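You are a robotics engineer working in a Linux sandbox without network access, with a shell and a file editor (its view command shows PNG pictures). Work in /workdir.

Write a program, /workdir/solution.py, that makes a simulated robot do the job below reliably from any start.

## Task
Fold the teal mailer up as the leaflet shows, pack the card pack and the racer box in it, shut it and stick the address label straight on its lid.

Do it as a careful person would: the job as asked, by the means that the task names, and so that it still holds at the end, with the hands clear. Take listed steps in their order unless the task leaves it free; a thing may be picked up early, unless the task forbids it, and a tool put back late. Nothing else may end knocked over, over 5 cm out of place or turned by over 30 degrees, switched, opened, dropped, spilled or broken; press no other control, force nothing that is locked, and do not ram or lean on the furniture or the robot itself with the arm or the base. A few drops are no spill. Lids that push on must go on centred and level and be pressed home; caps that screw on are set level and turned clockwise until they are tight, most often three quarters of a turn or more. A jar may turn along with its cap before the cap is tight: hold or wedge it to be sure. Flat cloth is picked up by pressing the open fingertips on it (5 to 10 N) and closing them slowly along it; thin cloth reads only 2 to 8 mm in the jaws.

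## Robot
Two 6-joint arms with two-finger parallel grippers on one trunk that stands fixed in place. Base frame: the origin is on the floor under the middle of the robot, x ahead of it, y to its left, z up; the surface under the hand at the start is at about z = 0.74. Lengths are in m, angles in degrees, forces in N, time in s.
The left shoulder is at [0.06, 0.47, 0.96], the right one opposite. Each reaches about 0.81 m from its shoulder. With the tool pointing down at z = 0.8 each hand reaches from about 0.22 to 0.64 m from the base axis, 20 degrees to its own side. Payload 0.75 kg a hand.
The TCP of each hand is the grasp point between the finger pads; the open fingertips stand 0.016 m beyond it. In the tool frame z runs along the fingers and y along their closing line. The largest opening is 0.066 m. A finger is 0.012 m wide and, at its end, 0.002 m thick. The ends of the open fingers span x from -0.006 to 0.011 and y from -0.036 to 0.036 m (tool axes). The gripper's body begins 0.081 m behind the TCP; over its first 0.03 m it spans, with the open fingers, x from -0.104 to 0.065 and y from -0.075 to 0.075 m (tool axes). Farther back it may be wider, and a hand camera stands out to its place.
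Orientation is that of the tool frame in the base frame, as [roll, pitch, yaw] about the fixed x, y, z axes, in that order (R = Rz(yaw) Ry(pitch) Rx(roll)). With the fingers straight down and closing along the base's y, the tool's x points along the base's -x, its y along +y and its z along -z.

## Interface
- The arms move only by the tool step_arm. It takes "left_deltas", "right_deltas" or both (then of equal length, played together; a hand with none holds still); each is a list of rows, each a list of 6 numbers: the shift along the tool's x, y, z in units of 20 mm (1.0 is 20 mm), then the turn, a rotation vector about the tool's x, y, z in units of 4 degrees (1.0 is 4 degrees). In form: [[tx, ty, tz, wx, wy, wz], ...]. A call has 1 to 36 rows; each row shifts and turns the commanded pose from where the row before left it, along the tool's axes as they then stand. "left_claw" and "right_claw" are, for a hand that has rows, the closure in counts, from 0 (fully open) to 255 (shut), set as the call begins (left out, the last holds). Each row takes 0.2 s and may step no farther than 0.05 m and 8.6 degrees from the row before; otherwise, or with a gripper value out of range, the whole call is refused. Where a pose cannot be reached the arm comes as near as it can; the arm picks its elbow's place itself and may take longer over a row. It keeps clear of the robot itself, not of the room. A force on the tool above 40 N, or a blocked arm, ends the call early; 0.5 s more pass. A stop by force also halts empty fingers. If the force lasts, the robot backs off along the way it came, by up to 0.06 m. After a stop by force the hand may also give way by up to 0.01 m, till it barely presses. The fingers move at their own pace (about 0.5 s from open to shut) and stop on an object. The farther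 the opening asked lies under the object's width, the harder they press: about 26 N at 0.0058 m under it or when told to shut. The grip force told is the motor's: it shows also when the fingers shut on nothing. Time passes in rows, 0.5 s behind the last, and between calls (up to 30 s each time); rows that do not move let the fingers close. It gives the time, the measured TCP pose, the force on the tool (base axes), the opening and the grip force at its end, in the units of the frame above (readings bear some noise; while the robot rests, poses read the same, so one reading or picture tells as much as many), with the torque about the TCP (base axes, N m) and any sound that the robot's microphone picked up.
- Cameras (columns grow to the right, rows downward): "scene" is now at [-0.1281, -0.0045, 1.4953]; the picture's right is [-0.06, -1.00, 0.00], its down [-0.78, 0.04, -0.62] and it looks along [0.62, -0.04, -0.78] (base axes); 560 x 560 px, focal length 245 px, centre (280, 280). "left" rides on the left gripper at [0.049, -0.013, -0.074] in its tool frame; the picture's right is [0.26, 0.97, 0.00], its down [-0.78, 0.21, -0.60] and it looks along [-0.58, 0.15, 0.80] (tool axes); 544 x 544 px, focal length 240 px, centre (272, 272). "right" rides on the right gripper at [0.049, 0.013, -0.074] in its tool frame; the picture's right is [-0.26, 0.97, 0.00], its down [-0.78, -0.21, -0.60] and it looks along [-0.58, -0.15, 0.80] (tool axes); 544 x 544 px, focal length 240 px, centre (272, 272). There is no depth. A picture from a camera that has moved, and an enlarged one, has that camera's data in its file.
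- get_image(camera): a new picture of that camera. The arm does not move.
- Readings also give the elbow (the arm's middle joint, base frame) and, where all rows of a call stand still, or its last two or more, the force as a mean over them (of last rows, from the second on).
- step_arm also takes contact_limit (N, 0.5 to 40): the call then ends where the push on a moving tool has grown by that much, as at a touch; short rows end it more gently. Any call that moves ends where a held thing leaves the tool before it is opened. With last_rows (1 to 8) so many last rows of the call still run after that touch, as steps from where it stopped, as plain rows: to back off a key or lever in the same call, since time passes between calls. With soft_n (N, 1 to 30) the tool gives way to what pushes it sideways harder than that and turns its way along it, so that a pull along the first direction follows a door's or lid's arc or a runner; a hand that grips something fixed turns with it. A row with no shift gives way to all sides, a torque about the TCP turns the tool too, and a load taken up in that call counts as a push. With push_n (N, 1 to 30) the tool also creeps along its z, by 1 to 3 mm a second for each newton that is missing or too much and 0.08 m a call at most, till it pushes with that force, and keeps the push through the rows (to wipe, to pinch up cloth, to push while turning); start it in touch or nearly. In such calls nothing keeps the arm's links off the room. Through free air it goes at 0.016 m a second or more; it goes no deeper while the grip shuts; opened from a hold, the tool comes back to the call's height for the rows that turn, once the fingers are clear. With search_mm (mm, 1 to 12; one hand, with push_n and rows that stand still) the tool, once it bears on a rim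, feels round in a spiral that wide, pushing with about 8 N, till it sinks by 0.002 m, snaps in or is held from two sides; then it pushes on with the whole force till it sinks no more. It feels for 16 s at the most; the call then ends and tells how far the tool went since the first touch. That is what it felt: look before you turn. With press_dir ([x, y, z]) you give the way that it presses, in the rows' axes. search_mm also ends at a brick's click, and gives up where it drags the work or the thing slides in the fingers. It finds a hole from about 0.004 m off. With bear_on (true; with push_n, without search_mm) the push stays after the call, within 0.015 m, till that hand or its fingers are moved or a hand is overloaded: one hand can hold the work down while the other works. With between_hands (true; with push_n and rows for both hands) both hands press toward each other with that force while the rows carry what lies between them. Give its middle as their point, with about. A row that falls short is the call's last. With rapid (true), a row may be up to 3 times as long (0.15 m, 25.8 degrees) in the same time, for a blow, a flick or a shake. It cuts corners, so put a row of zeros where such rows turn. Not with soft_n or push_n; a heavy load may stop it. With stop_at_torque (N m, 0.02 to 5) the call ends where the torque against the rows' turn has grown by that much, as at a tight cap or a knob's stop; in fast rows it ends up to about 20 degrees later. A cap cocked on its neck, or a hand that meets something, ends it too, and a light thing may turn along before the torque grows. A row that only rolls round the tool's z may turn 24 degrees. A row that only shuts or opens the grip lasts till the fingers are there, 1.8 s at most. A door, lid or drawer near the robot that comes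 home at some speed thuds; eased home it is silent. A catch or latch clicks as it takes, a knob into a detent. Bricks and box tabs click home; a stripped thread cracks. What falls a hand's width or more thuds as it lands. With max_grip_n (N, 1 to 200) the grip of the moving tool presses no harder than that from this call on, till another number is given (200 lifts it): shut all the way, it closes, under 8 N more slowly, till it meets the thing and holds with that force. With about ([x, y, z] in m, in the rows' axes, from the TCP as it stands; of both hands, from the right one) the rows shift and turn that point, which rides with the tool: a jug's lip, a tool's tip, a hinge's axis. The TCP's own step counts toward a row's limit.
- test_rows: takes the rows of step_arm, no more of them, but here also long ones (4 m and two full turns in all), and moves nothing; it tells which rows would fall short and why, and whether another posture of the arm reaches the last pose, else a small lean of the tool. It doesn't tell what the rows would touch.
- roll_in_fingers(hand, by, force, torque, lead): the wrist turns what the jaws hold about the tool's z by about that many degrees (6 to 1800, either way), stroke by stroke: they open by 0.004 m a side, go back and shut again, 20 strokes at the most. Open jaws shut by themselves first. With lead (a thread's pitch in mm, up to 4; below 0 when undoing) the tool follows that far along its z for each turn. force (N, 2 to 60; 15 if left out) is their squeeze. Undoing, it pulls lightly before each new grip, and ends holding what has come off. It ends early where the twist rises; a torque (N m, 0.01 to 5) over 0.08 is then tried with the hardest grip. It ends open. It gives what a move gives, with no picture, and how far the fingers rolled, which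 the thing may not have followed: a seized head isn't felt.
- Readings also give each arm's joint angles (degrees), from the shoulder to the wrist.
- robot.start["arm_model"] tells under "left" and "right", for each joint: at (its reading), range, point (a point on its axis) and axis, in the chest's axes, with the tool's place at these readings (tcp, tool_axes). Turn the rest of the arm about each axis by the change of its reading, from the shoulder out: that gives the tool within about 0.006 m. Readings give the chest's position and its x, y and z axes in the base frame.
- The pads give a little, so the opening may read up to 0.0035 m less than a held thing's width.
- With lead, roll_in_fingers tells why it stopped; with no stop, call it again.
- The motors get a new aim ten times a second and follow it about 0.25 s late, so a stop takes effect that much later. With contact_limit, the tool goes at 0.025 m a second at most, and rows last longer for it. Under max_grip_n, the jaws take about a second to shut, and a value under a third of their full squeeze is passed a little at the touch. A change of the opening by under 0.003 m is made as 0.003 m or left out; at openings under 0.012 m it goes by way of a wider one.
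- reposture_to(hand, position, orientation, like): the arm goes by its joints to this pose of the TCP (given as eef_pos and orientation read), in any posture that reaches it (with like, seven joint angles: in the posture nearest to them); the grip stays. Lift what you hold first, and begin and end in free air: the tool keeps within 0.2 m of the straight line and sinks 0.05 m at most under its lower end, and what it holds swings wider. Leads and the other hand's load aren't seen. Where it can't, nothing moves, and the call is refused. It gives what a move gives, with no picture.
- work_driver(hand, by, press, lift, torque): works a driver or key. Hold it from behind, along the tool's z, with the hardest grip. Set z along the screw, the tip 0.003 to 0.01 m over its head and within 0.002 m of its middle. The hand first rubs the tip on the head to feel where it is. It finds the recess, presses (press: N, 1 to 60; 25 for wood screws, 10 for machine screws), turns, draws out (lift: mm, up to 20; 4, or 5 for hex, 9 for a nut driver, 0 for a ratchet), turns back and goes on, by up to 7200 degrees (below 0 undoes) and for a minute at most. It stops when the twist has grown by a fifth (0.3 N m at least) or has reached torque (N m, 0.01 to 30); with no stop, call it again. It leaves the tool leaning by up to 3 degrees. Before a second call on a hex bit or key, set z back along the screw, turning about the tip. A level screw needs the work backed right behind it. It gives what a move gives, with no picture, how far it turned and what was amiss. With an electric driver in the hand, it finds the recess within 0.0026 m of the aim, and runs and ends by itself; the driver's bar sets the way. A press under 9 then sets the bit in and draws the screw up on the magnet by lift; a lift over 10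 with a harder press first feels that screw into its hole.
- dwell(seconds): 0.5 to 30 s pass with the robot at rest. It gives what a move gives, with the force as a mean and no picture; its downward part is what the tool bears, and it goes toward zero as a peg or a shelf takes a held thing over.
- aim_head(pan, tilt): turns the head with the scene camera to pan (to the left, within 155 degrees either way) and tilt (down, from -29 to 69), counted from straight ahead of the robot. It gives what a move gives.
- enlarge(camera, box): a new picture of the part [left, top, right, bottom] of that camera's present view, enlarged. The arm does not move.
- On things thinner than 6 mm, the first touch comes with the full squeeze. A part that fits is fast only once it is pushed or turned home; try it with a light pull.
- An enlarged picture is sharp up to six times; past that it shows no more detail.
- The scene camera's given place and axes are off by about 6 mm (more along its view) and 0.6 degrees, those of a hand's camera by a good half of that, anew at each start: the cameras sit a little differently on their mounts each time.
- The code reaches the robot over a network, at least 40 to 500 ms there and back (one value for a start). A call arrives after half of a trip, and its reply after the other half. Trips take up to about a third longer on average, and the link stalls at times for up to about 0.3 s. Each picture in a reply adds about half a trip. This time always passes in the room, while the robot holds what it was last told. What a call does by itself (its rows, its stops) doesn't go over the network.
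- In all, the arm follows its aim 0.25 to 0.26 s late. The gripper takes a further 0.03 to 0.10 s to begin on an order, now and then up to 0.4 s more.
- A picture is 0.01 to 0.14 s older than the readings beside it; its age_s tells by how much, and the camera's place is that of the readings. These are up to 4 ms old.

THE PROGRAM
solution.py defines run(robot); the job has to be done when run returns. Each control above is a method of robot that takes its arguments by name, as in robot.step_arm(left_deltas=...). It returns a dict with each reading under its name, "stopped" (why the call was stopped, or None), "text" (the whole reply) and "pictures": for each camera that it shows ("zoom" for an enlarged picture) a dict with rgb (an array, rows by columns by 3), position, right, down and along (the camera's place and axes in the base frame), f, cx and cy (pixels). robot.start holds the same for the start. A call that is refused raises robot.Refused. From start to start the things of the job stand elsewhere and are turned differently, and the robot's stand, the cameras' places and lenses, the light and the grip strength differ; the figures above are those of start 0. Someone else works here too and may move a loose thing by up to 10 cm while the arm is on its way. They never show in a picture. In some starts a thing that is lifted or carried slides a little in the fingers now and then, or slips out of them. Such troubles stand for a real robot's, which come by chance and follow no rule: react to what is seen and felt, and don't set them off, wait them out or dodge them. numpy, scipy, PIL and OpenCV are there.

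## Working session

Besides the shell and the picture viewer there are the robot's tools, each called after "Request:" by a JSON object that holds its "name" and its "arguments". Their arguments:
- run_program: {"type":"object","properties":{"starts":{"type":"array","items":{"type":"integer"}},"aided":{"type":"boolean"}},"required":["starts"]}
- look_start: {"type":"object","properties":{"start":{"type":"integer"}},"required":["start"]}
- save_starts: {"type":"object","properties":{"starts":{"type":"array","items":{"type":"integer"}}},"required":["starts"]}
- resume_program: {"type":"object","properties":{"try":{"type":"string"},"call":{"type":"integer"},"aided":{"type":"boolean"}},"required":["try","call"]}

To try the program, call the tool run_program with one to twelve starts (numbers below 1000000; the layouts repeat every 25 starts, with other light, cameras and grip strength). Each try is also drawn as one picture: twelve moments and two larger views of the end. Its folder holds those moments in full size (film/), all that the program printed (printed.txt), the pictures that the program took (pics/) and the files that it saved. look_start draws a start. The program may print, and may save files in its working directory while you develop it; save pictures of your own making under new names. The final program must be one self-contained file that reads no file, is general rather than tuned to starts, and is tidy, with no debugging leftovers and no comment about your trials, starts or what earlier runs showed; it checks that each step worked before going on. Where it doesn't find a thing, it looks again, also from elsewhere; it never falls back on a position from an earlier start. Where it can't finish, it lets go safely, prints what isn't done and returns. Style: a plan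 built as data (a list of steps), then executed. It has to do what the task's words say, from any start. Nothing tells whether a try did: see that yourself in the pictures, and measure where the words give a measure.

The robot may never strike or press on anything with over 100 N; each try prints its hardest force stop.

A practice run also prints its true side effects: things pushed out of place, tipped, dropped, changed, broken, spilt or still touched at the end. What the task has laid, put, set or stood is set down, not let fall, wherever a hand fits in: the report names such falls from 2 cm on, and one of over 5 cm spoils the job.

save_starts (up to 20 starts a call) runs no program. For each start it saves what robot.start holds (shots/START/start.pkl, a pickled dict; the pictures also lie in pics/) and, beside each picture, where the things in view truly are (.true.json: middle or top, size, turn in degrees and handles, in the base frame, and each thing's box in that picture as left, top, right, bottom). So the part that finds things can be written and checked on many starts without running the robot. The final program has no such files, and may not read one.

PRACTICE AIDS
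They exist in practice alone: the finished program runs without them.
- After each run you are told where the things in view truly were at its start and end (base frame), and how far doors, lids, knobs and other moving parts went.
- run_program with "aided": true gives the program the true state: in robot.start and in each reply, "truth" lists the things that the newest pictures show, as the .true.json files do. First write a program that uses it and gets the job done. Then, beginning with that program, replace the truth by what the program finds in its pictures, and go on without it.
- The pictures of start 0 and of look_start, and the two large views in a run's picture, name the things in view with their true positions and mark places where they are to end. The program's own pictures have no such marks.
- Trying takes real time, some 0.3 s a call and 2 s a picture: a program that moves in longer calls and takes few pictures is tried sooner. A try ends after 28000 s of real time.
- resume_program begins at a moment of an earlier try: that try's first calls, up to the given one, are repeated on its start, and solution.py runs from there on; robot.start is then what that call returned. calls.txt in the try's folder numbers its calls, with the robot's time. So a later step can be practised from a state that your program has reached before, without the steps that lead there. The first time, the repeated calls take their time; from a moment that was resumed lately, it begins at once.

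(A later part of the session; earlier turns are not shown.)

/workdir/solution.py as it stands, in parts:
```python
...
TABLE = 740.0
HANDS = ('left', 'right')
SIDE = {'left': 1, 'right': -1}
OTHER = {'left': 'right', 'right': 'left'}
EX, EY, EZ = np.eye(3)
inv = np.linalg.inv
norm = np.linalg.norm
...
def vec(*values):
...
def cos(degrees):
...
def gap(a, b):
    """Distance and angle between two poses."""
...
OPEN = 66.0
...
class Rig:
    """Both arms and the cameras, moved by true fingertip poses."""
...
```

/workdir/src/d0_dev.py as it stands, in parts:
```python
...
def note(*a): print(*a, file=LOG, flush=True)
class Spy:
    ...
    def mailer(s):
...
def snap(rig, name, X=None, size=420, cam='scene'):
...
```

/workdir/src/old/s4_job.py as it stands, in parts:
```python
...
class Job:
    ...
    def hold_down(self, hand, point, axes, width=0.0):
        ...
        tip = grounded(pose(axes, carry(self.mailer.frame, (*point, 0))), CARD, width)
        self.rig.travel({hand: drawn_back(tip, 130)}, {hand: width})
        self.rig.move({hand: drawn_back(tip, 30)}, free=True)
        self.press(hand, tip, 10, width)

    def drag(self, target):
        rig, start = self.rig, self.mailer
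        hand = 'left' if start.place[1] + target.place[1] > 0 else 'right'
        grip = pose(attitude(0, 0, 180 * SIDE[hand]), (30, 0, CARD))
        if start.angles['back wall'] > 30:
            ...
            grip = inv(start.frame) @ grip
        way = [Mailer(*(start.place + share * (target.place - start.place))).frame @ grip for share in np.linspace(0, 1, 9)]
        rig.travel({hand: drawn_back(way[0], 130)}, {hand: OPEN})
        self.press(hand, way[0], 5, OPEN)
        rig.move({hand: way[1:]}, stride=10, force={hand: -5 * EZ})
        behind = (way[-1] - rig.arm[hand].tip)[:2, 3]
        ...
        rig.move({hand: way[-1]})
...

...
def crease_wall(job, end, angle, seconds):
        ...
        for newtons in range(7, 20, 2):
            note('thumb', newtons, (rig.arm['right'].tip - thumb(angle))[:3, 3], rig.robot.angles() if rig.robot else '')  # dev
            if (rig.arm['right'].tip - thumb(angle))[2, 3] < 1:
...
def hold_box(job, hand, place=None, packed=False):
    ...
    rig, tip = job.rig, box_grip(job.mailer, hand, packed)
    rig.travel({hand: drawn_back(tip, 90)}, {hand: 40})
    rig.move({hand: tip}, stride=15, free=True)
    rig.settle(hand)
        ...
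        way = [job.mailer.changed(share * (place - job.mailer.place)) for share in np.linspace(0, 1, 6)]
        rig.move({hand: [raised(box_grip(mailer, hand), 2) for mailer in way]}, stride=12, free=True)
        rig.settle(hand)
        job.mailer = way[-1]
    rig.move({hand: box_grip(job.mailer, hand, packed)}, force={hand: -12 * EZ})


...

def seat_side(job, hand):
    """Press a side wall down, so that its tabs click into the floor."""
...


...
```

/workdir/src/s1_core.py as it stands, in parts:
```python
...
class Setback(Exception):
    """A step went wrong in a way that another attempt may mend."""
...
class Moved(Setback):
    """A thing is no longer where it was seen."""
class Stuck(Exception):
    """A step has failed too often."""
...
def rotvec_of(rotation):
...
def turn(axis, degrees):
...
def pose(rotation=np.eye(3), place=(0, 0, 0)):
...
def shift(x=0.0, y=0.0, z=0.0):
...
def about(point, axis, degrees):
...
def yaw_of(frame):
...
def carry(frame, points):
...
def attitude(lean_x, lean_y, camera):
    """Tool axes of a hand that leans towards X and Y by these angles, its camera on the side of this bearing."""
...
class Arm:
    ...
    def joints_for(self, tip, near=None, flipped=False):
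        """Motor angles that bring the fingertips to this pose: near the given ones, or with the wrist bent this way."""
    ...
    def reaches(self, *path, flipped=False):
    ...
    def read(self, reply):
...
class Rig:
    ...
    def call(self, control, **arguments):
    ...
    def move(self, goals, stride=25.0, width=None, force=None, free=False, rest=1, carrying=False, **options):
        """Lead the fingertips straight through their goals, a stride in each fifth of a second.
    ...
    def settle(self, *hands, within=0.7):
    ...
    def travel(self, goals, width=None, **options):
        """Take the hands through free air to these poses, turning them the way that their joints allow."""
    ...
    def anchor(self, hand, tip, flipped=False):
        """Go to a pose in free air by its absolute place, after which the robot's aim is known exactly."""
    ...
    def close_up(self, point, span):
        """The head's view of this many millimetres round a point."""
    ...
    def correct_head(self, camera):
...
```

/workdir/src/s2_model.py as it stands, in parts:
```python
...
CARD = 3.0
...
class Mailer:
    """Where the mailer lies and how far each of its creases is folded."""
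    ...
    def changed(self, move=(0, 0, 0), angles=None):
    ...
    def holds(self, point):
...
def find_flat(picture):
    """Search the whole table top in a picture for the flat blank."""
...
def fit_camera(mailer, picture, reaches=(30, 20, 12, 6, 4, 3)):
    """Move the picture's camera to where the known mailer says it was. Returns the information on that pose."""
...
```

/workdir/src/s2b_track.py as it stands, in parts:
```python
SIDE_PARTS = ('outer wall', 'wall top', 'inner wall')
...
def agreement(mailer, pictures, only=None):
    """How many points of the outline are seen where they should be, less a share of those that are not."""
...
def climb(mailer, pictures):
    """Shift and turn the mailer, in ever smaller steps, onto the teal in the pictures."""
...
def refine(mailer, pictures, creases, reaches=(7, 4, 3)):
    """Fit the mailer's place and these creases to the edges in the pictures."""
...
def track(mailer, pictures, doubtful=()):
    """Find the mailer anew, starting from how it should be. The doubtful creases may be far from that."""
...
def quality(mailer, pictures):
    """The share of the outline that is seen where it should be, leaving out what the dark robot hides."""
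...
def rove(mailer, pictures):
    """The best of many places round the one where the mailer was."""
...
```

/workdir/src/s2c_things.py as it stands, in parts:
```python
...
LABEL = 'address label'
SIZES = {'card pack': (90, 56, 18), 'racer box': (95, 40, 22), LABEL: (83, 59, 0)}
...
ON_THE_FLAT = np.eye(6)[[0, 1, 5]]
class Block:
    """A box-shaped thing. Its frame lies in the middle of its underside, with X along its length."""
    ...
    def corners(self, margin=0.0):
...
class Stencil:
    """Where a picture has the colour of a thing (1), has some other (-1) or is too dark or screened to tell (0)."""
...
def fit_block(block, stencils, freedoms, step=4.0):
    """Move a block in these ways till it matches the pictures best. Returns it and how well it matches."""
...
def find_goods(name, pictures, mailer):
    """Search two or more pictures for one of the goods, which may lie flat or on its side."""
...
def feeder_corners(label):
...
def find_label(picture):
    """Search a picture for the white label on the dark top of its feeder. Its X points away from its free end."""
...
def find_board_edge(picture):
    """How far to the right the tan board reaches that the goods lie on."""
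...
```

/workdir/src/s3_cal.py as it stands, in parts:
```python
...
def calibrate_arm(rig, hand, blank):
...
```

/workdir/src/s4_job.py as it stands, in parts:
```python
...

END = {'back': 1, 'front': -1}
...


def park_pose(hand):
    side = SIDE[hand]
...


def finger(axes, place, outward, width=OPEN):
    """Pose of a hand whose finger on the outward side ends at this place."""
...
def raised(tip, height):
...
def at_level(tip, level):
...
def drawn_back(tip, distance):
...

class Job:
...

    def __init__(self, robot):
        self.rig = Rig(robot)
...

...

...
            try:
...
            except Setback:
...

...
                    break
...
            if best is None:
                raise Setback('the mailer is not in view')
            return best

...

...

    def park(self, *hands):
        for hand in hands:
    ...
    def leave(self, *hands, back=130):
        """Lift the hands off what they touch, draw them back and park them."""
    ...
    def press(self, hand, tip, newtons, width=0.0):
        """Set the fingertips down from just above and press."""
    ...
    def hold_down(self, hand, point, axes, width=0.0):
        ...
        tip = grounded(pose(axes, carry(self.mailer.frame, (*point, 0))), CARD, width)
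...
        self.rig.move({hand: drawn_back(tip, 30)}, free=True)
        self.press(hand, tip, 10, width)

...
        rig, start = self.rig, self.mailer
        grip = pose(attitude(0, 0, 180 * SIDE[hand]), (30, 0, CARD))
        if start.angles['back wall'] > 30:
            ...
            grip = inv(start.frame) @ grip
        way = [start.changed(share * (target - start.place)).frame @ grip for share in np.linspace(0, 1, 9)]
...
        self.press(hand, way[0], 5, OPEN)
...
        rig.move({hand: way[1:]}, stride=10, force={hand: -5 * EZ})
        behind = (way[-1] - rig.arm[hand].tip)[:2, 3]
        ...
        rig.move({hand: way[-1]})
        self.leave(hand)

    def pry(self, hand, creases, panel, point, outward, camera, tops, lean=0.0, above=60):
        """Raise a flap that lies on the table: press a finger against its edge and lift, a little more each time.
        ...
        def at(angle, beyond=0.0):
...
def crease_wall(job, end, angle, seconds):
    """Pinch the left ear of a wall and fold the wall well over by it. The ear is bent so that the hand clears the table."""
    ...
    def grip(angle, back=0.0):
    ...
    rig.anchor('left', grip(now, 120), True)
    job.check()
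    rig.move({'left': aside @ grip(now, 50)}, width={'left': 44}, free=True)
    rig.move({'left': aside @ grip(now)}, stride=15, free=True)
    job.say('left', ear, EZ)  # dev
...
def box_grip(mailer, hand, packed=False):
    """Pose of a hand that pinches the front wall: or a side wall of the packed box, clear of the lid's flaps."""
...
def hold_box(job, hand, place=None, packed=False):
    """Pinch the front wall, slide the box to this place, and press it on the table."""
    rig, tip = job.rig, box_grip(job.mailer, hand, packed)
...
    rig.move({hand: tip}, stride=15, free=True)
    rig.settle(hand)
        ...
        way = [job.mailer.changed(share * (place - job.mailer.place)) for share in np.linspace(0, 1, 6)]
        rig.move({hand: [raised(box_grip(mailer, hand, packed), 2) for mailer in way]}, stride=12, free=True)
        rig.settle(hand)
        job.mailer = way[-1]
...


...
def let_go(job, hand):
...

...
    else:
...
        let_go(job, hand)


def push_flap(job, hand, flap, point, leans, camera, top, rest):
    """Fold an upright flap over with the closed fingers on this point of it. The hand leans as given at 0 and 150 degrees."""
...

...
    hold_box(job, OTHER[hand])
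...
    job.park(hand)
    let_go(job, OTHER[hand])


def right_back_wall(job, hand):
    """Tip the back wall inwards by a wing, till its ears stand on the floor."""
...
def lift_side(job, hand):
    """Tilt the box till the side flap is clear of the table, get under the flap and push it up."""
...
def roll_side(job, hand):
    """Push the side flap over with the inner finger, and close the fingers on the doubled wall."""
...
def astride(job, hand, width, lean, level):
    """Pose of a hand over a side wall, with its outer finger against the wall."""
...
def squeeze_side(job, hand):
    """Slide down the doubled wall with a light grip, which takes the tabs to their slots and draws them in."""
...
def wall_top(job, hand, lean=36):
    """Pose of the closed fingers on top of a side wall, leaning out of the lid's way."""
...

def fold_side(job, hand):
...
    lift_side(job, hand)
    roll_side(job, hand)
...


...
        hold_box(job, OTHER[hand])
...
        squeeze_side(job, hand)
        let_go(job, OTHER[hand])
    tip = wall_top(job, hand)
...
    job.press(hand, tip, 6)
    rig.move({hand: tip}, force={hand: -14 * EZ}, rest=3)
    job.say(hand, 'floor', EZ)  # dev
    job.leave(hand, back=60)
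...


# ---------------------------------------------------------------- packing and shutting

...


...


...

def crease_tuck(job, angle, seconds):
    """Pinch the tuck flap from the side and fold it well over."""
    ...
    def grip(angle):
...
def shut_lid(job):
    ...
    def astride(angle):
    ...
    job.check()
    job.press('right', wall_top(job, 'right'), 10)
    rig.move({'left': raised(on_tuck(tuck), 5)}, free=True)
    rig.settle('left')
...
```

```bash
cd /workdir/src; grep -n "def close_up\|def rove\|def find_board_edge\|on_dark" s*.py | head; python3 - <<'E'
def sub(f,a,b,n=1):
    s=open(f).read(); assert s.count(a)>=1,(f,a); open(f,'w').write(s.replace(a,b) if n==0 else s.replace(a,b,n))
f='s4_job.py'
s=open(f).read()
a=s.index('class Job:'); b=s.index('    def park(self')
s=s[:a]+'''class Job:
    """What is known of the scene, and the moves that many steps share."""

    def __init__(self, robot):
        self.rig = Rig(robot)
        self.mailer, self.goods, self.label, self.grasp = None, {}, None, None
        self.lanes = {'middle': 20.0}
        self.clicks = dict.fromkeys(HANDS, 0)
        self.finished = set()

    def pictures(self, point, span):
        return [self.rig.close_up(point, span), *map(self.rig.picture, HANDS)]

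    def elsewhere(self, search):
        """Run a search, and while it finds nothing run it again with the head turned another way."""
        for pan, tilt in GAZES:
            try:
                return search()
            except Setback:
                self.rig.call('aim_head', pan=pan, tilt=tilt)
                self.rig.picture('scene')
        return search()

    def look(self, folds):
        """See the mailer anew, with the hands parked. folds tells how its creases should have changed."""
        def search():
            pictures, best, most = self.pictures(carry(self.mailer.frame, (20, 0, 60)), 560), None, 0.45
            for far, angles in itertools.product((False, True), (folds, {})):
                guess = self.mailer.changed(angles=angles)
                seen = track(rove(guess, pictures) if far else guess, pictures, folds)
                note('  quality', far, round(quality(seen, pictures), 2))  # dev
                if quality(seen, pictures) > most:
                    best, most = seen, quality(seen, pictures)
                if most > 0.62:
                    break
            self.seen(pictures, best)  # dev
            if best is None:
                raise Setback('the mailer is not in view')
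            return best

        self.mailer = self.elsewhere(search)

    def check(self):
        """Make sure, just before a hand touches it, that the mailer is still in its place."""
        pictures = [self.rig.close_up(carry(self.mailer.frame, (20, 0, 30)), 560)]
        seen = refine(climb(self.mailer, pictures), pictures, [])
        distance, angle = gap(seen.frame, self.mailer.frame)
        note('  check', round(distance, 1), round(angle, 1), round(agreement(seen, pictures)), round(agreement(self.mailer, pictures)))  # dev
        if (distance > 6 or angle > 3) and agreement(seen, pictures) > agreement(self.mailer, pictures):
            raise Moved('the mailer has been moved')

    def find(self, name):
        """Search the board and then the mailer's surroundings for one of the goods."""
        def search():
            last = self.goods[name].middle if name in self.goods else vec(400, self.lanes['left'] + 400, TABLE)
            for point, span in ((last, 420), (vec(400, 250, TABLE), 900)):
                try:
                    return find_goods(name, self.pictures(point, span), self.mailer)
                except Setback as setback:
                    failure = setback
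            raise failure

        self.goods[name] = self.elsewhere(search)
        self.seen_thing(name, self.goods[name])  # dev
        return self.goods[name]

    def axes(self, lean_x, lean_y, camera):
        """Tool axes given in the mailer's frame."""
        return self.mailer.frame[:3, :3] @ attitude(lean_x, lean_y, camera)

    def approach(self, hand, tip, back, width):
        self.rig.travel({hand: drawn_back(tip, back)}, {hand: width})
        self.check()

    def recover(self):
        """After a setback: ease off, let go of the card, back away and park."""
        for hand in sorted(HANDS, key=lambda hand: self.rig.arm[hand].synced):
            arm = self.rig.arm[hand]
            if self.grasp is None and arm.asked + 1 < arm.width:
                self.rig.grip(hand, min(arm.width + 25, OPEN), max_grip_n=200)
            for way in (drawn_back(raised(arm.tip, 5), 80), raised(arm.tip, 80), shift(30, 30 * SIDE[hand], 80) @ arm.tip):
                try:
                    if gap(arm.tip, park_pose(hand))[0] > 60:
                        self.rig.move({hand: way}, stride=15)
                    self.park(hand)
                    break
                except Setback as setback:
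                    print(setback)

'''+s[b:]
open(f,'w').write(s)
sub(f,'''def park_pose(hand):''','''END = {'back': 1, 'front': -1}
GAZES = ((20, 60), (-20, 60), (0, 55))


def park_pose(hand):''')
sub(f,'''        self.rig.travel({hand: drawn_back(tip, 130)}, {hand: width})
        self.rig.move({hand: drawn_back(tip, 30)}, free=True)''','''        self.approach(hand, tip, 130, width)
        self.rig.move({hand: drawn_back(tip, 30)}, free=True)''')
sub(f,'''    def drag(self, target):
        rig, start = self.rig, self.mailer
        hand = 'left' if start.place[1] + target.place[1] > 0 else 'right'
''','''    def drag(self, hand, target):
        """Slide the mailer with both fingertips pressed on its floor."""
        rig, start = self.rig, self.mailer
''')
sub(f,'''Mailer(*(start.place + share * (target.place - start.place))).frame @ grip for''','''start.changed(share * (target - start.place)).frame @ grip for''')
sub(f,'''        rig.travel({hand: drawn_back(way[0], 130)}, {hand: OPEN})
        self.press(hand, way[0], 5, OPEN)
''','''        self.approach(hand, way[0], 130, OPEN)
        self.press(hand, way[0], 5, OPEN)
        self.mailer = start.changed(target - start.place)
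''')
sub(f,'''        self.leave(hand)
        self.mailer = start.changed(target.place - start.place)
''','''        self.leave(hand)
''')
sub(f,'''    rig.move({'left': aside @ grip(now, 50)}, width={'left': 44}, free=True)
''','''    job.check()
    rig.move({'left': aside @ grip(now, 50)}, width={'left': 44}, free=True)
''')
sub(f,'''    rig.travel({hand: drawn_back(tip, 90)}, {hand: 40})
    rig.move({hand: tip}, stride=15, free=True)''','''    job.approach(hand, tip, 90, 40)
    rig.move({hand: tip}, stride=15, free=True)''')
sub(f,"raised(box_grip(mailer, hand), 2)","raised(box_grip(mailer, hand, packed), 2)")
sub(f,"    rig.move({hand: box_grip(job.mailer, hand, packed)}, force={hand: -12 * EZ})\n","    rig.move({hand: box_grip(job.mailer, hand, packed)}, force={hand: -12 * EZ * (place is None)})\n")
sub(f,'''def push_flap(job''','''def slide(job, target):
    """Take the mailer to a place: by its floor while its front wall lies flat, then by a wall."""
    hand = 'left' if job.mailer.place[1] + target[1] > -20 else 'right'
    if job.mailer.angles['front wall'] < 60:
        job.drag(hand, target)
    else:
        hold_box(job, hand, target, packed=job.mailer.angles['tuck flap'] > 30)
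        let_go(job, hand)


def push_flap(job''')
s=open(f).read()
a=s.index('def fold_ears('); b=s.index('def right_back_wall')
s=s[:a]+'''def fold_ears(job, hand):
    """Push the ears on one side in. The push is low, so that it hardly tilts the walls."""
    hold_box(job, OTHER[hand])
    for end, leans, camera in (('front', ((-6, 38), (5, 46)), 205), ('back', ((8, 49), (-24, 55)), 190)):
        if job.mailer.angles[f'{hand} {end} ear'] < 76:
            push_flap(job, hand, f'{hand} {end} ear', (73 * END[end], 132), leans, camera, 153, 10)
    job.park(hand)
    let_go(job, OTHER[hand])


'''+s[b:]
a=s.index('def seat_side('); b=s.index('def crease_tuck')
s=s[:a]+'''def fold_side(job, hand):
    job.finished.discard(f'{hand} tabs')
    before = job.rig.clicks
    lift_side(job, hand)
    roll_side(job, hand)
    job.clicks[hand] = job.rig.clicks - before


def lock_side(job, hand):
    """Squeeze a side wall again unless both its tabs have clicked into the floor, and press it down."""
    rig, before = job.rig, job.rig.clicks
    if job.clicks[hand] < 2:
        hold_box(job, OTHER[hand])
        rig.travel({hand: drawn_back(astride(job, hand, 36, 0, 32), 90)}, {hand: 40})
        rig.move({hand: astride(job, hand, 36, 0, 32)}, stride=12, free=True)
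        squeeze_side(job, hand)
        let_go(job, OTHER[hand])
    tip = wall_top(job, hand)
    job.approach(hand, tip, 60, 0)
    job.press(hand, tip, 6)
    rig.move({hand: tip}, force={hand: -14 * EZ}, rest=3)
    job.say(hand, 'floor', EZ)  # dev
    job.leave(hand, back=60)
    job.clicks[hand] += rig.clicks - before
    if job.clicks[hand] >= 2:
        job.finished.add(f'{hand} tabs')


# ---------------------------------------------------------------- packing and shutting

def goods_grip(thing):
    """Pose, in a thing's own frame, of a hand that holds it by its long sides."""
    return pose(attitude(-9, 0, 0), (0, 0, thing.size[2] - 11))


def pick_up(job, name, home):
    """Take one of the goods with the left hand, the way round that is nearer to how it will be set down."""
    rig, arm, thing = job.rig, job.rig.arm['left'], job.find(name)
    hold = goods_grip(thing)
    frames = [frame for frame in (thing.frame, thing.frame @ pose(turn(EZ, 180)))
              if arm.reaches(at_level(frame @ hold, 130), frame @ hold)] or [thing.frame]
    thing.frame = min(frames, key=lambda frame: np.abs(arm.joints_for(frame @ hold) - arm.joints_for(home @ hold)).max())
    opening = min(thing.size[1] + (12 if job.mailer.holds(thing.middle) else 30), OPEN)
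    rig.travel({'left': at_level(thing.frame @ hold, 130)}, {'left': opening})
    for height in (70, 30):
        rig.move({'left': raised(thing.frame @ hold, height)}, free=True)
        rig.settle('left')
        seen, match = fit_block(thing, [Stencil(rig.picture('left'), name, job.mailer)], ON_THE_FLAT, 2)
        job.seen_thing(name, seen, match, gap(seen.frame, thing.frame))  # dev
        if match < 0.3 or gap(seen.frame, thing.frame)[0] > 15:
            raise Moved(f'the {name} has been moved')
        thing = seen
    rig.move({'left': [raised(thing.frame @ hold, 20), thing.frame @ hold]}, stride=8, free=True)
    rig.grip('left', 0, rest=7, max_grip_n=12)
    job.say('left', 'floor', EZ)  # dev
    if abs(arm.width - thing.size[1]) > 7:
        raise Setback(f'the {name} is not in the fingers')
    return thing


def set_down(job, tip, width):
    rig = job.rig
    rig.move({'left': raised(tip, 5)}, stride=12, carrying=True, free=True)
    rig.settle('left')
    rig.move({'left': tip}, stride=3, force={'left': -2 * EZ}, rest=2)
    job.say('left', 'floor', EZ)  # dev
    rig.grip('left', width + 6, max_grip_n=200)
    rig.move({'left': [raised(tip, 30), at_level(tip, 130)]}, stride=15, free=True)


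def pack(job, name):
    """Carry a thing low to the box, over its side wall, and set it down lengthwise towards the lid."""
    rig, arm = job.rig, job.rig.arm['left']
    home = job.mailer.frame @ shift(3, BERTHS[name], CARD)
    thing = pick_up(job, name, home)
    hold = goods_grip(thing)
    taken, gate = thing.frame @ hold, job.mailer.frame @ shift(-10, 200, 40) @ hold
    try:
        rig.move({'left': raised(taken, 30)}, stride=12, carrying=True, free=True)
        if not job.mailer.holds(thing.middle):
            rig.travel({'left': gate}, stride=25, carrying=True)
            rig.move({'left': [shift(*-50 * home[:3, 1]) @ at_level(gate, 95), at_level(shift(*-13 * home[:3, 0]) @ home @ hold, 95)]},
                     carrying=True, free=True)
        job.check()
        held, match = fit_block(Block(arm.tip @ inv(hold), thing.size), [Stencil(rig.picture('left'), name)], np.eye(6)[[0, 2, 4]], 3)
        job.seen_thing(name, held, match, carry(inv(arm.tip @ inv(hold)), held.frame[:3, 3]), gap(held.frame, arm.tip @ inv(hold)))  # dev
        hold = inv(held.frame) @ arm.tip
        rig.move({'left': raised(home @ hold, arm.tip[2, 3] - (home @ hold)[2, 3])}, stride=10, carrying=True, free=True)
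        set_down(job, home @ hold, thing.size[1])
    except Setback:
        if abs(arm.width - thing.size[1]) < 7 and arm.asked < 1:
            rig.move({'left': at_level(arm.tip, 100)}, stride=12)
            rig.travel({'left': at_level(taken, 100)})
            set_down(job, taken, thing.size[1])
        raise
    job.goods[name] = Block(home, thing.size)
    rig.move({'left': at_level(gate, 150)}, free=True)
    job.park('left')


def is_packed(job, attempts, name):
    """Whether a thing lies on the floor of the box in its own half, clear of where the lid's flaps go in."""
    if name not in job.goods:
        return False
    x, y, z = carry(inv(job.mailer.frame), job.find(name).corners()).T
    return z.min() < 8 and np.abs(x).max() < 60 and np.abs(y).max() < 76 and abs(y.mean() - BERTHS[name]) < 8 + 3 * attempts


'''+s[b:]
s=s.replace('''

END = {'back': 1, 'front': -1}
WORKPLACE = vec(415, 0, -12)
''','')
s=s.replace("def goods_grip(thing):","BERTHS = {'card pack': -24, 'racer box': 34}\n\n\ndef goods_grip(thing):")
open(f,'w').write(s)
sub(f,'''    job.press('right', wall_top(job, 'right'), 10)
''','''    job.check()
    job.press('right', wall_top(job, 'right'), 10)
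''')
sub(f,"rig.robot.angles() if rig.robot else ''","")
E
tail -5 s4_job.py
cat > s4b_label.py <<'E'


# ---------------------------------------------------------------- the label

STAND = (178.0, 833.0)              # how far forwards and how far up the robot's own base plate reaches
GRIPPER_BODY = np.array([(x, y, z) for xs, ys, zs in (((-24, 24), (-50, 0, 50), (-57,)), ((-22, 22), (-75, 0, 75), (-97, -122)),
                                                      ((62,), (0, 26), (-88, -112)))
                         for x, y, z in itertools.product(xs, ys, zs)])
LID_TOP = 67.5


class Pinch:
    """A way to take the label's free end from its left (1) or right (-1), the hand swung, leant and twisted so."""

    def __init__(self, side, swing, lean, twist):
        self.side = side
        self.axes = (turn(EX, side * twist) @ turn(EY, lean) @ turn(EZ, side * (90 + swing))
                     @ np.column_stack([side * EY, -side * EZ, -EX]))
        self.depth = 5 + 10 * np.tan(np.radians(twist))
        self.opening = min((self.depth + 10) / cos(twist), OPEN)

    def tip(self, label, out, level, width):
        """Pose of the hand with its lower finger this far out from the label's middle line, at this level."""
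        return finger(label.frame[:3, :3] @ self.axes, carry(label.frame, (-32, self.side * out, level)), -EZ, width)

    def path(self, label):
        beside = self.tip(label, 38, -self.depth, self.opening)
        return [drawn_back(beside, 70), beside, self.tip(label, 19, -self.depth, self.opening), self.tip(label, 10, 120, 0)]

    def clearance(self, label):
        points = np.vstack([carry(tip, GRIPPER_BODY) for tip in self.path(label)])
        return (points[:, ::2] - STAND).max(1).min()

    def grasp(self):
        """Pose of the hand in the frame of the label once that has sprung flat between the fingers."""
        up = self.axes[:, 1] * np.sign(self.axes[2, 1])
        return pose(turn(np.cross(up, EZ), np.degrees(np.arccos(up[2]))) @ self.axes, (-32, 14 * self.side, 0))


PINCHES = [Pinch(-1, 0, 15, 55), Pinch(1, 0, 15, 55), Pinch(1, -15, 15, 55), Pinch(-1, -15, 22, 65), Pinch(1, -15, 22, 65)]


def see_label(job):
    rough = job.elsewhere(lambda: find_label(job.rig.picture('scene')))
    stencil = Stencil(job.rig.close_up(rough.middle, 190), LABEL, on_dark=True)
    job.label = fit_block(rough, [stencil], ON_THE_FLAT)[0]
    job.seen_thing(LABEL, job.label)  # dev


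def take_label(job, attempt):
    """Hook one finger under the end that stands out from the feeder, close the fingers and peel the label off."""
    rig, arm = job.rig, job.rig.arm['right']
    see_label(job)
    ways = [(pinch, flipped) for pinch in PINCHES for flipped in (False, True)
            if arm.reaches(*pinch.path(job.label), flipped=flipped)]
    if not ways:
        raise Setback('the label is out of reach')
    ways.sort(key=lambda way: -min(way[0].clearance(job.label), 14))
    pinch, flipped = ways[attempt // 2 % len(ways)]
    note('pinch', PINCHES.index(pinch), flipped, [round(p.clearance(job.label)) for p in PINCHES])  # dev
    rig.anchor('right', pinch.path(job.label)[0], flipped)
    rig.move({'right': drawn_back(pinch.path(job.label)[1], 35)}, width={'right': pinch.opening}, free=True)
    rig.settle('right')
    label, match = fit_block(job.label, [Stencil(rig.picture('right'), LABEL, on_dark=True)], ON_THE_FLAT, 2)
    job.seen_thing(LABEL, label, match, gap(label.frame, job.label.frame))  # dev
    if match < 0.4 or gap(label.frame, job.label.frame)[0] > 12:
        raise Moved('the label has been moved')
    rig.move({'right': pinch.path(label)[1:3]}, stride=6, free=True)
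    job.snap('right')  # dev
    rig.move({'right': pinch.tip(label, 18, 2, pinch.opening)}, stride=5)
    for width in pinch.opening * vec(0.6, 0.3, 0):
        rig.move({'right': pinch.tip(label, 18, 3, width)}, width={'right': width}, rest=2)
    job.snap('right')  # dev
    rig.move({'right': pinch.tip(label, 10, 55, 0)}, stride=4)
    rig.move({'right': pinch.tip(label, 10, 120, 0)}, stride=10)
    job.snap('right')  # dev
    job.grasp = pose(turn(EZ, 90 + 90 * pinch.side)) @ pinch.grasp()
    job.park('right')


def measure_grasp(job):
    """See how the label lies between the fingers. It droops a little, which does not count."""
    guess = Block(job.rig.arm['right'].tip @ inv(job.grasp), SIZES[LABEL])
    seen, match = fit_block(guess, [Stencil(job.rig.close_up(guess.middle, 190), LABEL)], np.eye(6)[[0, 1, 3, 5]])
    offset = inv(guess.frame) @ seen.frame
    job.seen_thing(LABEL, seen, match, offset[:3, 3], np.degrees(rotvec_of(offset)))  # dev
    if match < 0.4:
        job.grasp = None
        raise Setback('the label is not in the fingers')
    job.grasp = inv(pose(turn(EZ, yaw_of(offset)), (*offset[:2, 3], 0))) @ job.grasp


def lay_label(job):
    """Set the label's left edge on the lid, lower the rest, pin it with the other hand and let go."""
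    rig, home = job.rig, job.mailer.frame @ shift(1, 0, LID_TOP)

    def tilted(angle, x=0.0, y=0.0, z=0.0):
        return home @ shift(x, y, z) @ about(29.5 * EY, EX, -angle) @ job.grasp

    rig.travel({'right': tilted(35, z=90)})
    for height in (25, 12):
        rig.move({'right': tilted(35, x=-height, z=height)}, free=True)
        rig.settle('right')
        measure_grasp(job)
    job.check()
    rig.move({'right': tilted(35, z=10)}, free=True)
    rig.settle('right')
    low = tilted(30, y=-5, z=-14)
    rig.move({'right': [tilted(35), low]}, stride=3)
    job.snap('right')  # dev
    job.grasp = None
    thumb = pose(job.axes(0, 25, 180), carry(home, (5, 17, 0)))
    rig.travel({'left': drawn_back(thumb, 70)}, {'left': 0})
    job.press('left', thumb, 6)
    opened = finger(low[:3, :3], low[:3, 3], -EZ, 14)
    rig.move({'right': opened}, width={'right': 14}, rest=3)
    rig.move({'right': shift(*-30 * home[:3, 1]) @ opened}, stride=4)
    job.leave('right', 'left', back=60)


def label_on_lid(job):
    """The label's pose in the mailer's frame, or None if it is not on the lid."""
    guess = Block(job.mailer.frame @ shift(1, 0, LID_TOP), SIZES[LABEL])
    seen, match = fit_block(guess, [Stencil(job.rig.close_up(guess.middle, 230), LABEL)], ON_THE_FLAT)
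    job.seen_thing(LABEL, seen, match)  # dev
    return inv(job.mailer.frame) @ seen.frame if match > 0.5 else None


def press_label(job):
    """Dab the whole label down with the fingertips."""
    frame = job.mailer.frame @ label_on_lid(job)
    dabs = [(pose(frame[:3, :3] @ attitude(0, 0, 180), carry(frame, (x, 0, -0.5))), width)
            for width, xs in ((16, (12, 35, -12, -35)), (48, (-35, -12, 12, 35))) for x in xs]
    job.approach('left', dabs[0][0], 60, dabs[0][1])
    for tip, width in dabs:
        job.press('left', tip, 4, width)
        job.rig.move({'left': raised(tip, 6)}, stride=6)
    job.leave('left', back=60)
    job.finished.add('label')
E
cat > s5_plan.py <<'E'


# ---------------------------------------------------------------- getting ready

def find_blank(job):
    """Park the hands, find the flat mailer and learn from it how the head's camera really sits."""
    rig = job.rig
    job.park(*HANDS)
    rig.call('aim_head', pan=GAZES[-1][0], tilt=GAZES[-1][1])
    blank = job.elsewhere(lambda: find_flat(rig.picture('scene')))
    picture = rig.close_up(carry(blank.frame, (80, 0, 0)), 620)
    blank = refine(blank, [picture], [], (20, 12, 7, 4))
    if fit_camera(blank, picture, (6, 4, 3)) is None:
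        raise Setback('the flat mailer is not seen well')
    rig.correct_head(picture.camera)
    job.mailer = blank


def measure_arm(job, hand):
    try:
        calibrate_arm(job.rig, hand, job.mailer)
    finally:
        job.park(hand)
        picture = job.rig.close_up(carry(job.mailer.frame, (80, 0, 0)), 700)
        before, job.mailer = job.mailer, refine(climb(rove(job.mailer, [picture]), [picture]), [picture], [])
    if gap(before.frame, job.mailer.frame)[0] > 2:
        raise Moved('the mailer has been moved')
    job.finished.add(f'{hand} arm')


def survey(job):
    """Measure from the arms' own origin from now on, and choose the lanes in which each side of the box is worked on."""
    rig, middle = job.rig, job.mailer.frame[:3, 3]
    drift = np.mean([middle - carry(arm.base, middle) for arm in rig.arm.values()], 0)[:2]
    for arm in rig.arm.values():
        arm.base, arm.goal = shift(*drift) @ arm.base, shift(*drift) @ arm.goal
    rig.correct_head(shift(*drift) @ rig.view.camera)
    job.mailer = job.mailer.changed((*drift, 0))
    see_label(job)
    feeder = feeder_corners(job.label)[:, 1].max()
    board = job.elsewhere(lambda: find_board_edge(rig.picture('scene')))
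    job.lanes['left'] = max(min(0, board - 250), min(feeder + 245, (feeder + board) / 2))
    job.lanes['right'] = np.clip(feeder + 395, job.lanes['left'], 140)
    note('survey', drift, feeder, board, job.lanes)  # dev


# ---------------------------------------------------------------- the plan

class Step:
    """One item of the plan.

    done(job, attempts) tells whether it holds, and act(job, attempts) tries to bring that about once the steps that
    it needs hold. folds gives the angles at which it should leave creases, or None if the mailer is not to be looked at.
    """

    def __init__(self, name, act, done, folds=(), needs=(), tries=4):
        self.name, self.act, self.done, self.needs, self.tries = name, act, done, needs, tries
        self.folds = None if folds is None else dict(folds)


def doing(action, *arguments):
    return lambda job, attempts: action(job, *arguments)


def noted(mark):
    return lambda job, attempts: mark in job.finished


def folded(least, *creases):
    return lambda job, attempts: all(job.mailer.angles[name] >= least - 2 * attempts for name in creases)


def placed(x, lane, yaw=0, slack=8):
    def target(job):
        return vec(x, job.lanes[lane], yaw)

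    def done(job, attempts):
        miss = job.mailer.place - target(job)
        return norm(miss[:2]) < slack + 4 * attempts and abs(miss[2]) < slack / 2 + attempts

    return Step('slide the mailer to where the hands can work on it', lambda job, attempts: slide(job, target(job)), done, tries=5)


def handle(end, place):
    ear = f'left {end} ear'
    return Step(f'raise the {ear} as a handle', doing(raise_handle, end),
                lambda job, attempts: job.mailer.angles[ear] > 30 or job.mailer.angles[f'{end} wall'] > 30,
                {ear: 55}, [place], 6)


def wall(end, angle, seconds, rest, least, needs):
    return Step(f'fold the {end} wall', lambda job, attempts: crease_wall(job, end, min(angle + 3 * attempts, 164), seconds),
                folded(least, f'{end} wall'), {f'{end} wall': rest, f'left {end} ear': 3}, needs)


def side(hand, place):
    ears = [f'{hand} {end} ear' for end in END]
    tuck_in = Step(f'fold the {hand} ears in', doing(fold_ears, hand), folded(74, *ears), dict.fromkeys(ears, 86), [place])
    roll = Step(f'roll the {hand} side wall over the ears', doing(fold_side, hand), folded(82, f'{hand} outer wall'),
                dict.fromkeys(['front wall', 'back wall', *ears, *(f'{hand} {part}' for part in SIDE_PARTS)], 90),
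                [tuck_in, place])
    return Step(f'lock the tabs of the {hand} side wall', doing(lock_side, hand),
                lambda job, attempts: roll.done(job, 0) and (f'{hand} tabs' in job.finished or attempts >= 3),
                needs=[roll, place])


def build_plan():
    far, askew, front = placed(297, 'left'), placed(415, 'left', -12), placed(392, 'middle')
    wings = [Step(f'fold the {hand} wing of the lid', doing(fold_wing, hand), folded(82, f'{hand} wing'),
                  {f'{hand} wing': 88}, [front]) for hand in HANDS]
    tuck = Step('fold the tuck flap', doing(crease_tuck, 116, 1), folded(42, 'tuck flap'), {'tuck flap': 60}, [front])
    shut = Step('shut the lid', doing(shut_lid), folded(85, 'lid'), {'lid': 90, 'tuck flap': 90}, [tuck, *wings, front])
    take = Step('take the label off its feeder', take_label, lambda job, attempts: job.grasp is not None, None)
    return [
        Step('find the flat mailer', doing(find_blank), lambda job, attempts: job.mailer is not None, None),
        *(Step(f'measure the {hand} arm', doing(measure_arm, hand), noted(f'{hand} arm'), None) for hand in HANDS),
        Step('find the board and the feeder', doing(survey), lambda job, attempts: 'right' in job.lanes),
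        wall('back', 130, 3, 60, 40, [handle('back', far), far]),
        wall('back', 158, 10, 91, 85, [placed(395, 'left')]),
        wall('front', 158, 10, 91, 85, [handle('front', askew), askew]),
        side('left', placed(385, 'left')),
        side('right', placed(380, 'right')),
        *(Step(f'pack the {name}', doing(pack, name), partial(is_packed, name=name), needs=[front], tries=6) for name in BERTHS),
        shut,
        Step('lay the label on the lid', doing(lay_label), lambda job, attempts: label_on_lid(job) is not None, needs=[take]),
        Step('press the label down', doing(press_label), noted('label')),
    ]


def achieve(job, step):
    """Work at a step till it holds. An attempt that is given up because a thing was moved counts for little."""
    attempts = 0.0
    while not step.done(job, int(attempts)):
        if attempts >= step.tries:
            raise Stuck(f'could not {step.name}')
        for need in step.needs:
            achieve(job, need)
        job.begin(step, attempts)  # dev
        folds = step.folds
        try:
            step.act(job, int(attempts))
            attempts += 1
        except Setback as setback:
            print(f'{step.name}: {setback}')
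            note('SETBACK', setback)  # dev
            job.recover()
            attempts += 0.25 if isinstance(setback, Moved) else 1
        if folds is not None:
            job.look(folds)


def run(robot):
    job, plan = Job(robot), build_plan()
    for index, step in enumerate(plan):
        try:
            achieve(job, step)
        except (Setback, Stuck) as trouble:
            job.recover()
            print(f'Stopped: {trouble}. Not done:', '; '.join(step.name for step in plan[index:]))
            return
    print('The mailer is folded, packed, shut and labelled.')
E
```

```text
s1_core.py:399:    def close_up(self, point, span):
s2b_track.py:124:def rove(mailer, pictures):
s2c_things.py:30:    def __init__(self, picture, name, screen=None, on_dark=False):
s2c_things.py:37:        other = (value > picture.dim) | (picture.tint > 0.25) | on_dark
s2c_things.py:151:def find_board_edge(picture):
    job.say('left', 'floor', EZ)  # dev
    rig.move({'left': behind(90, 8, 47)})
    rig.move({'left': behind(78, 8, 47)}, stride=2)
    job.say('left', 'floor', EZ)  # dev
    job.leave('left', 'right', back=80)
```

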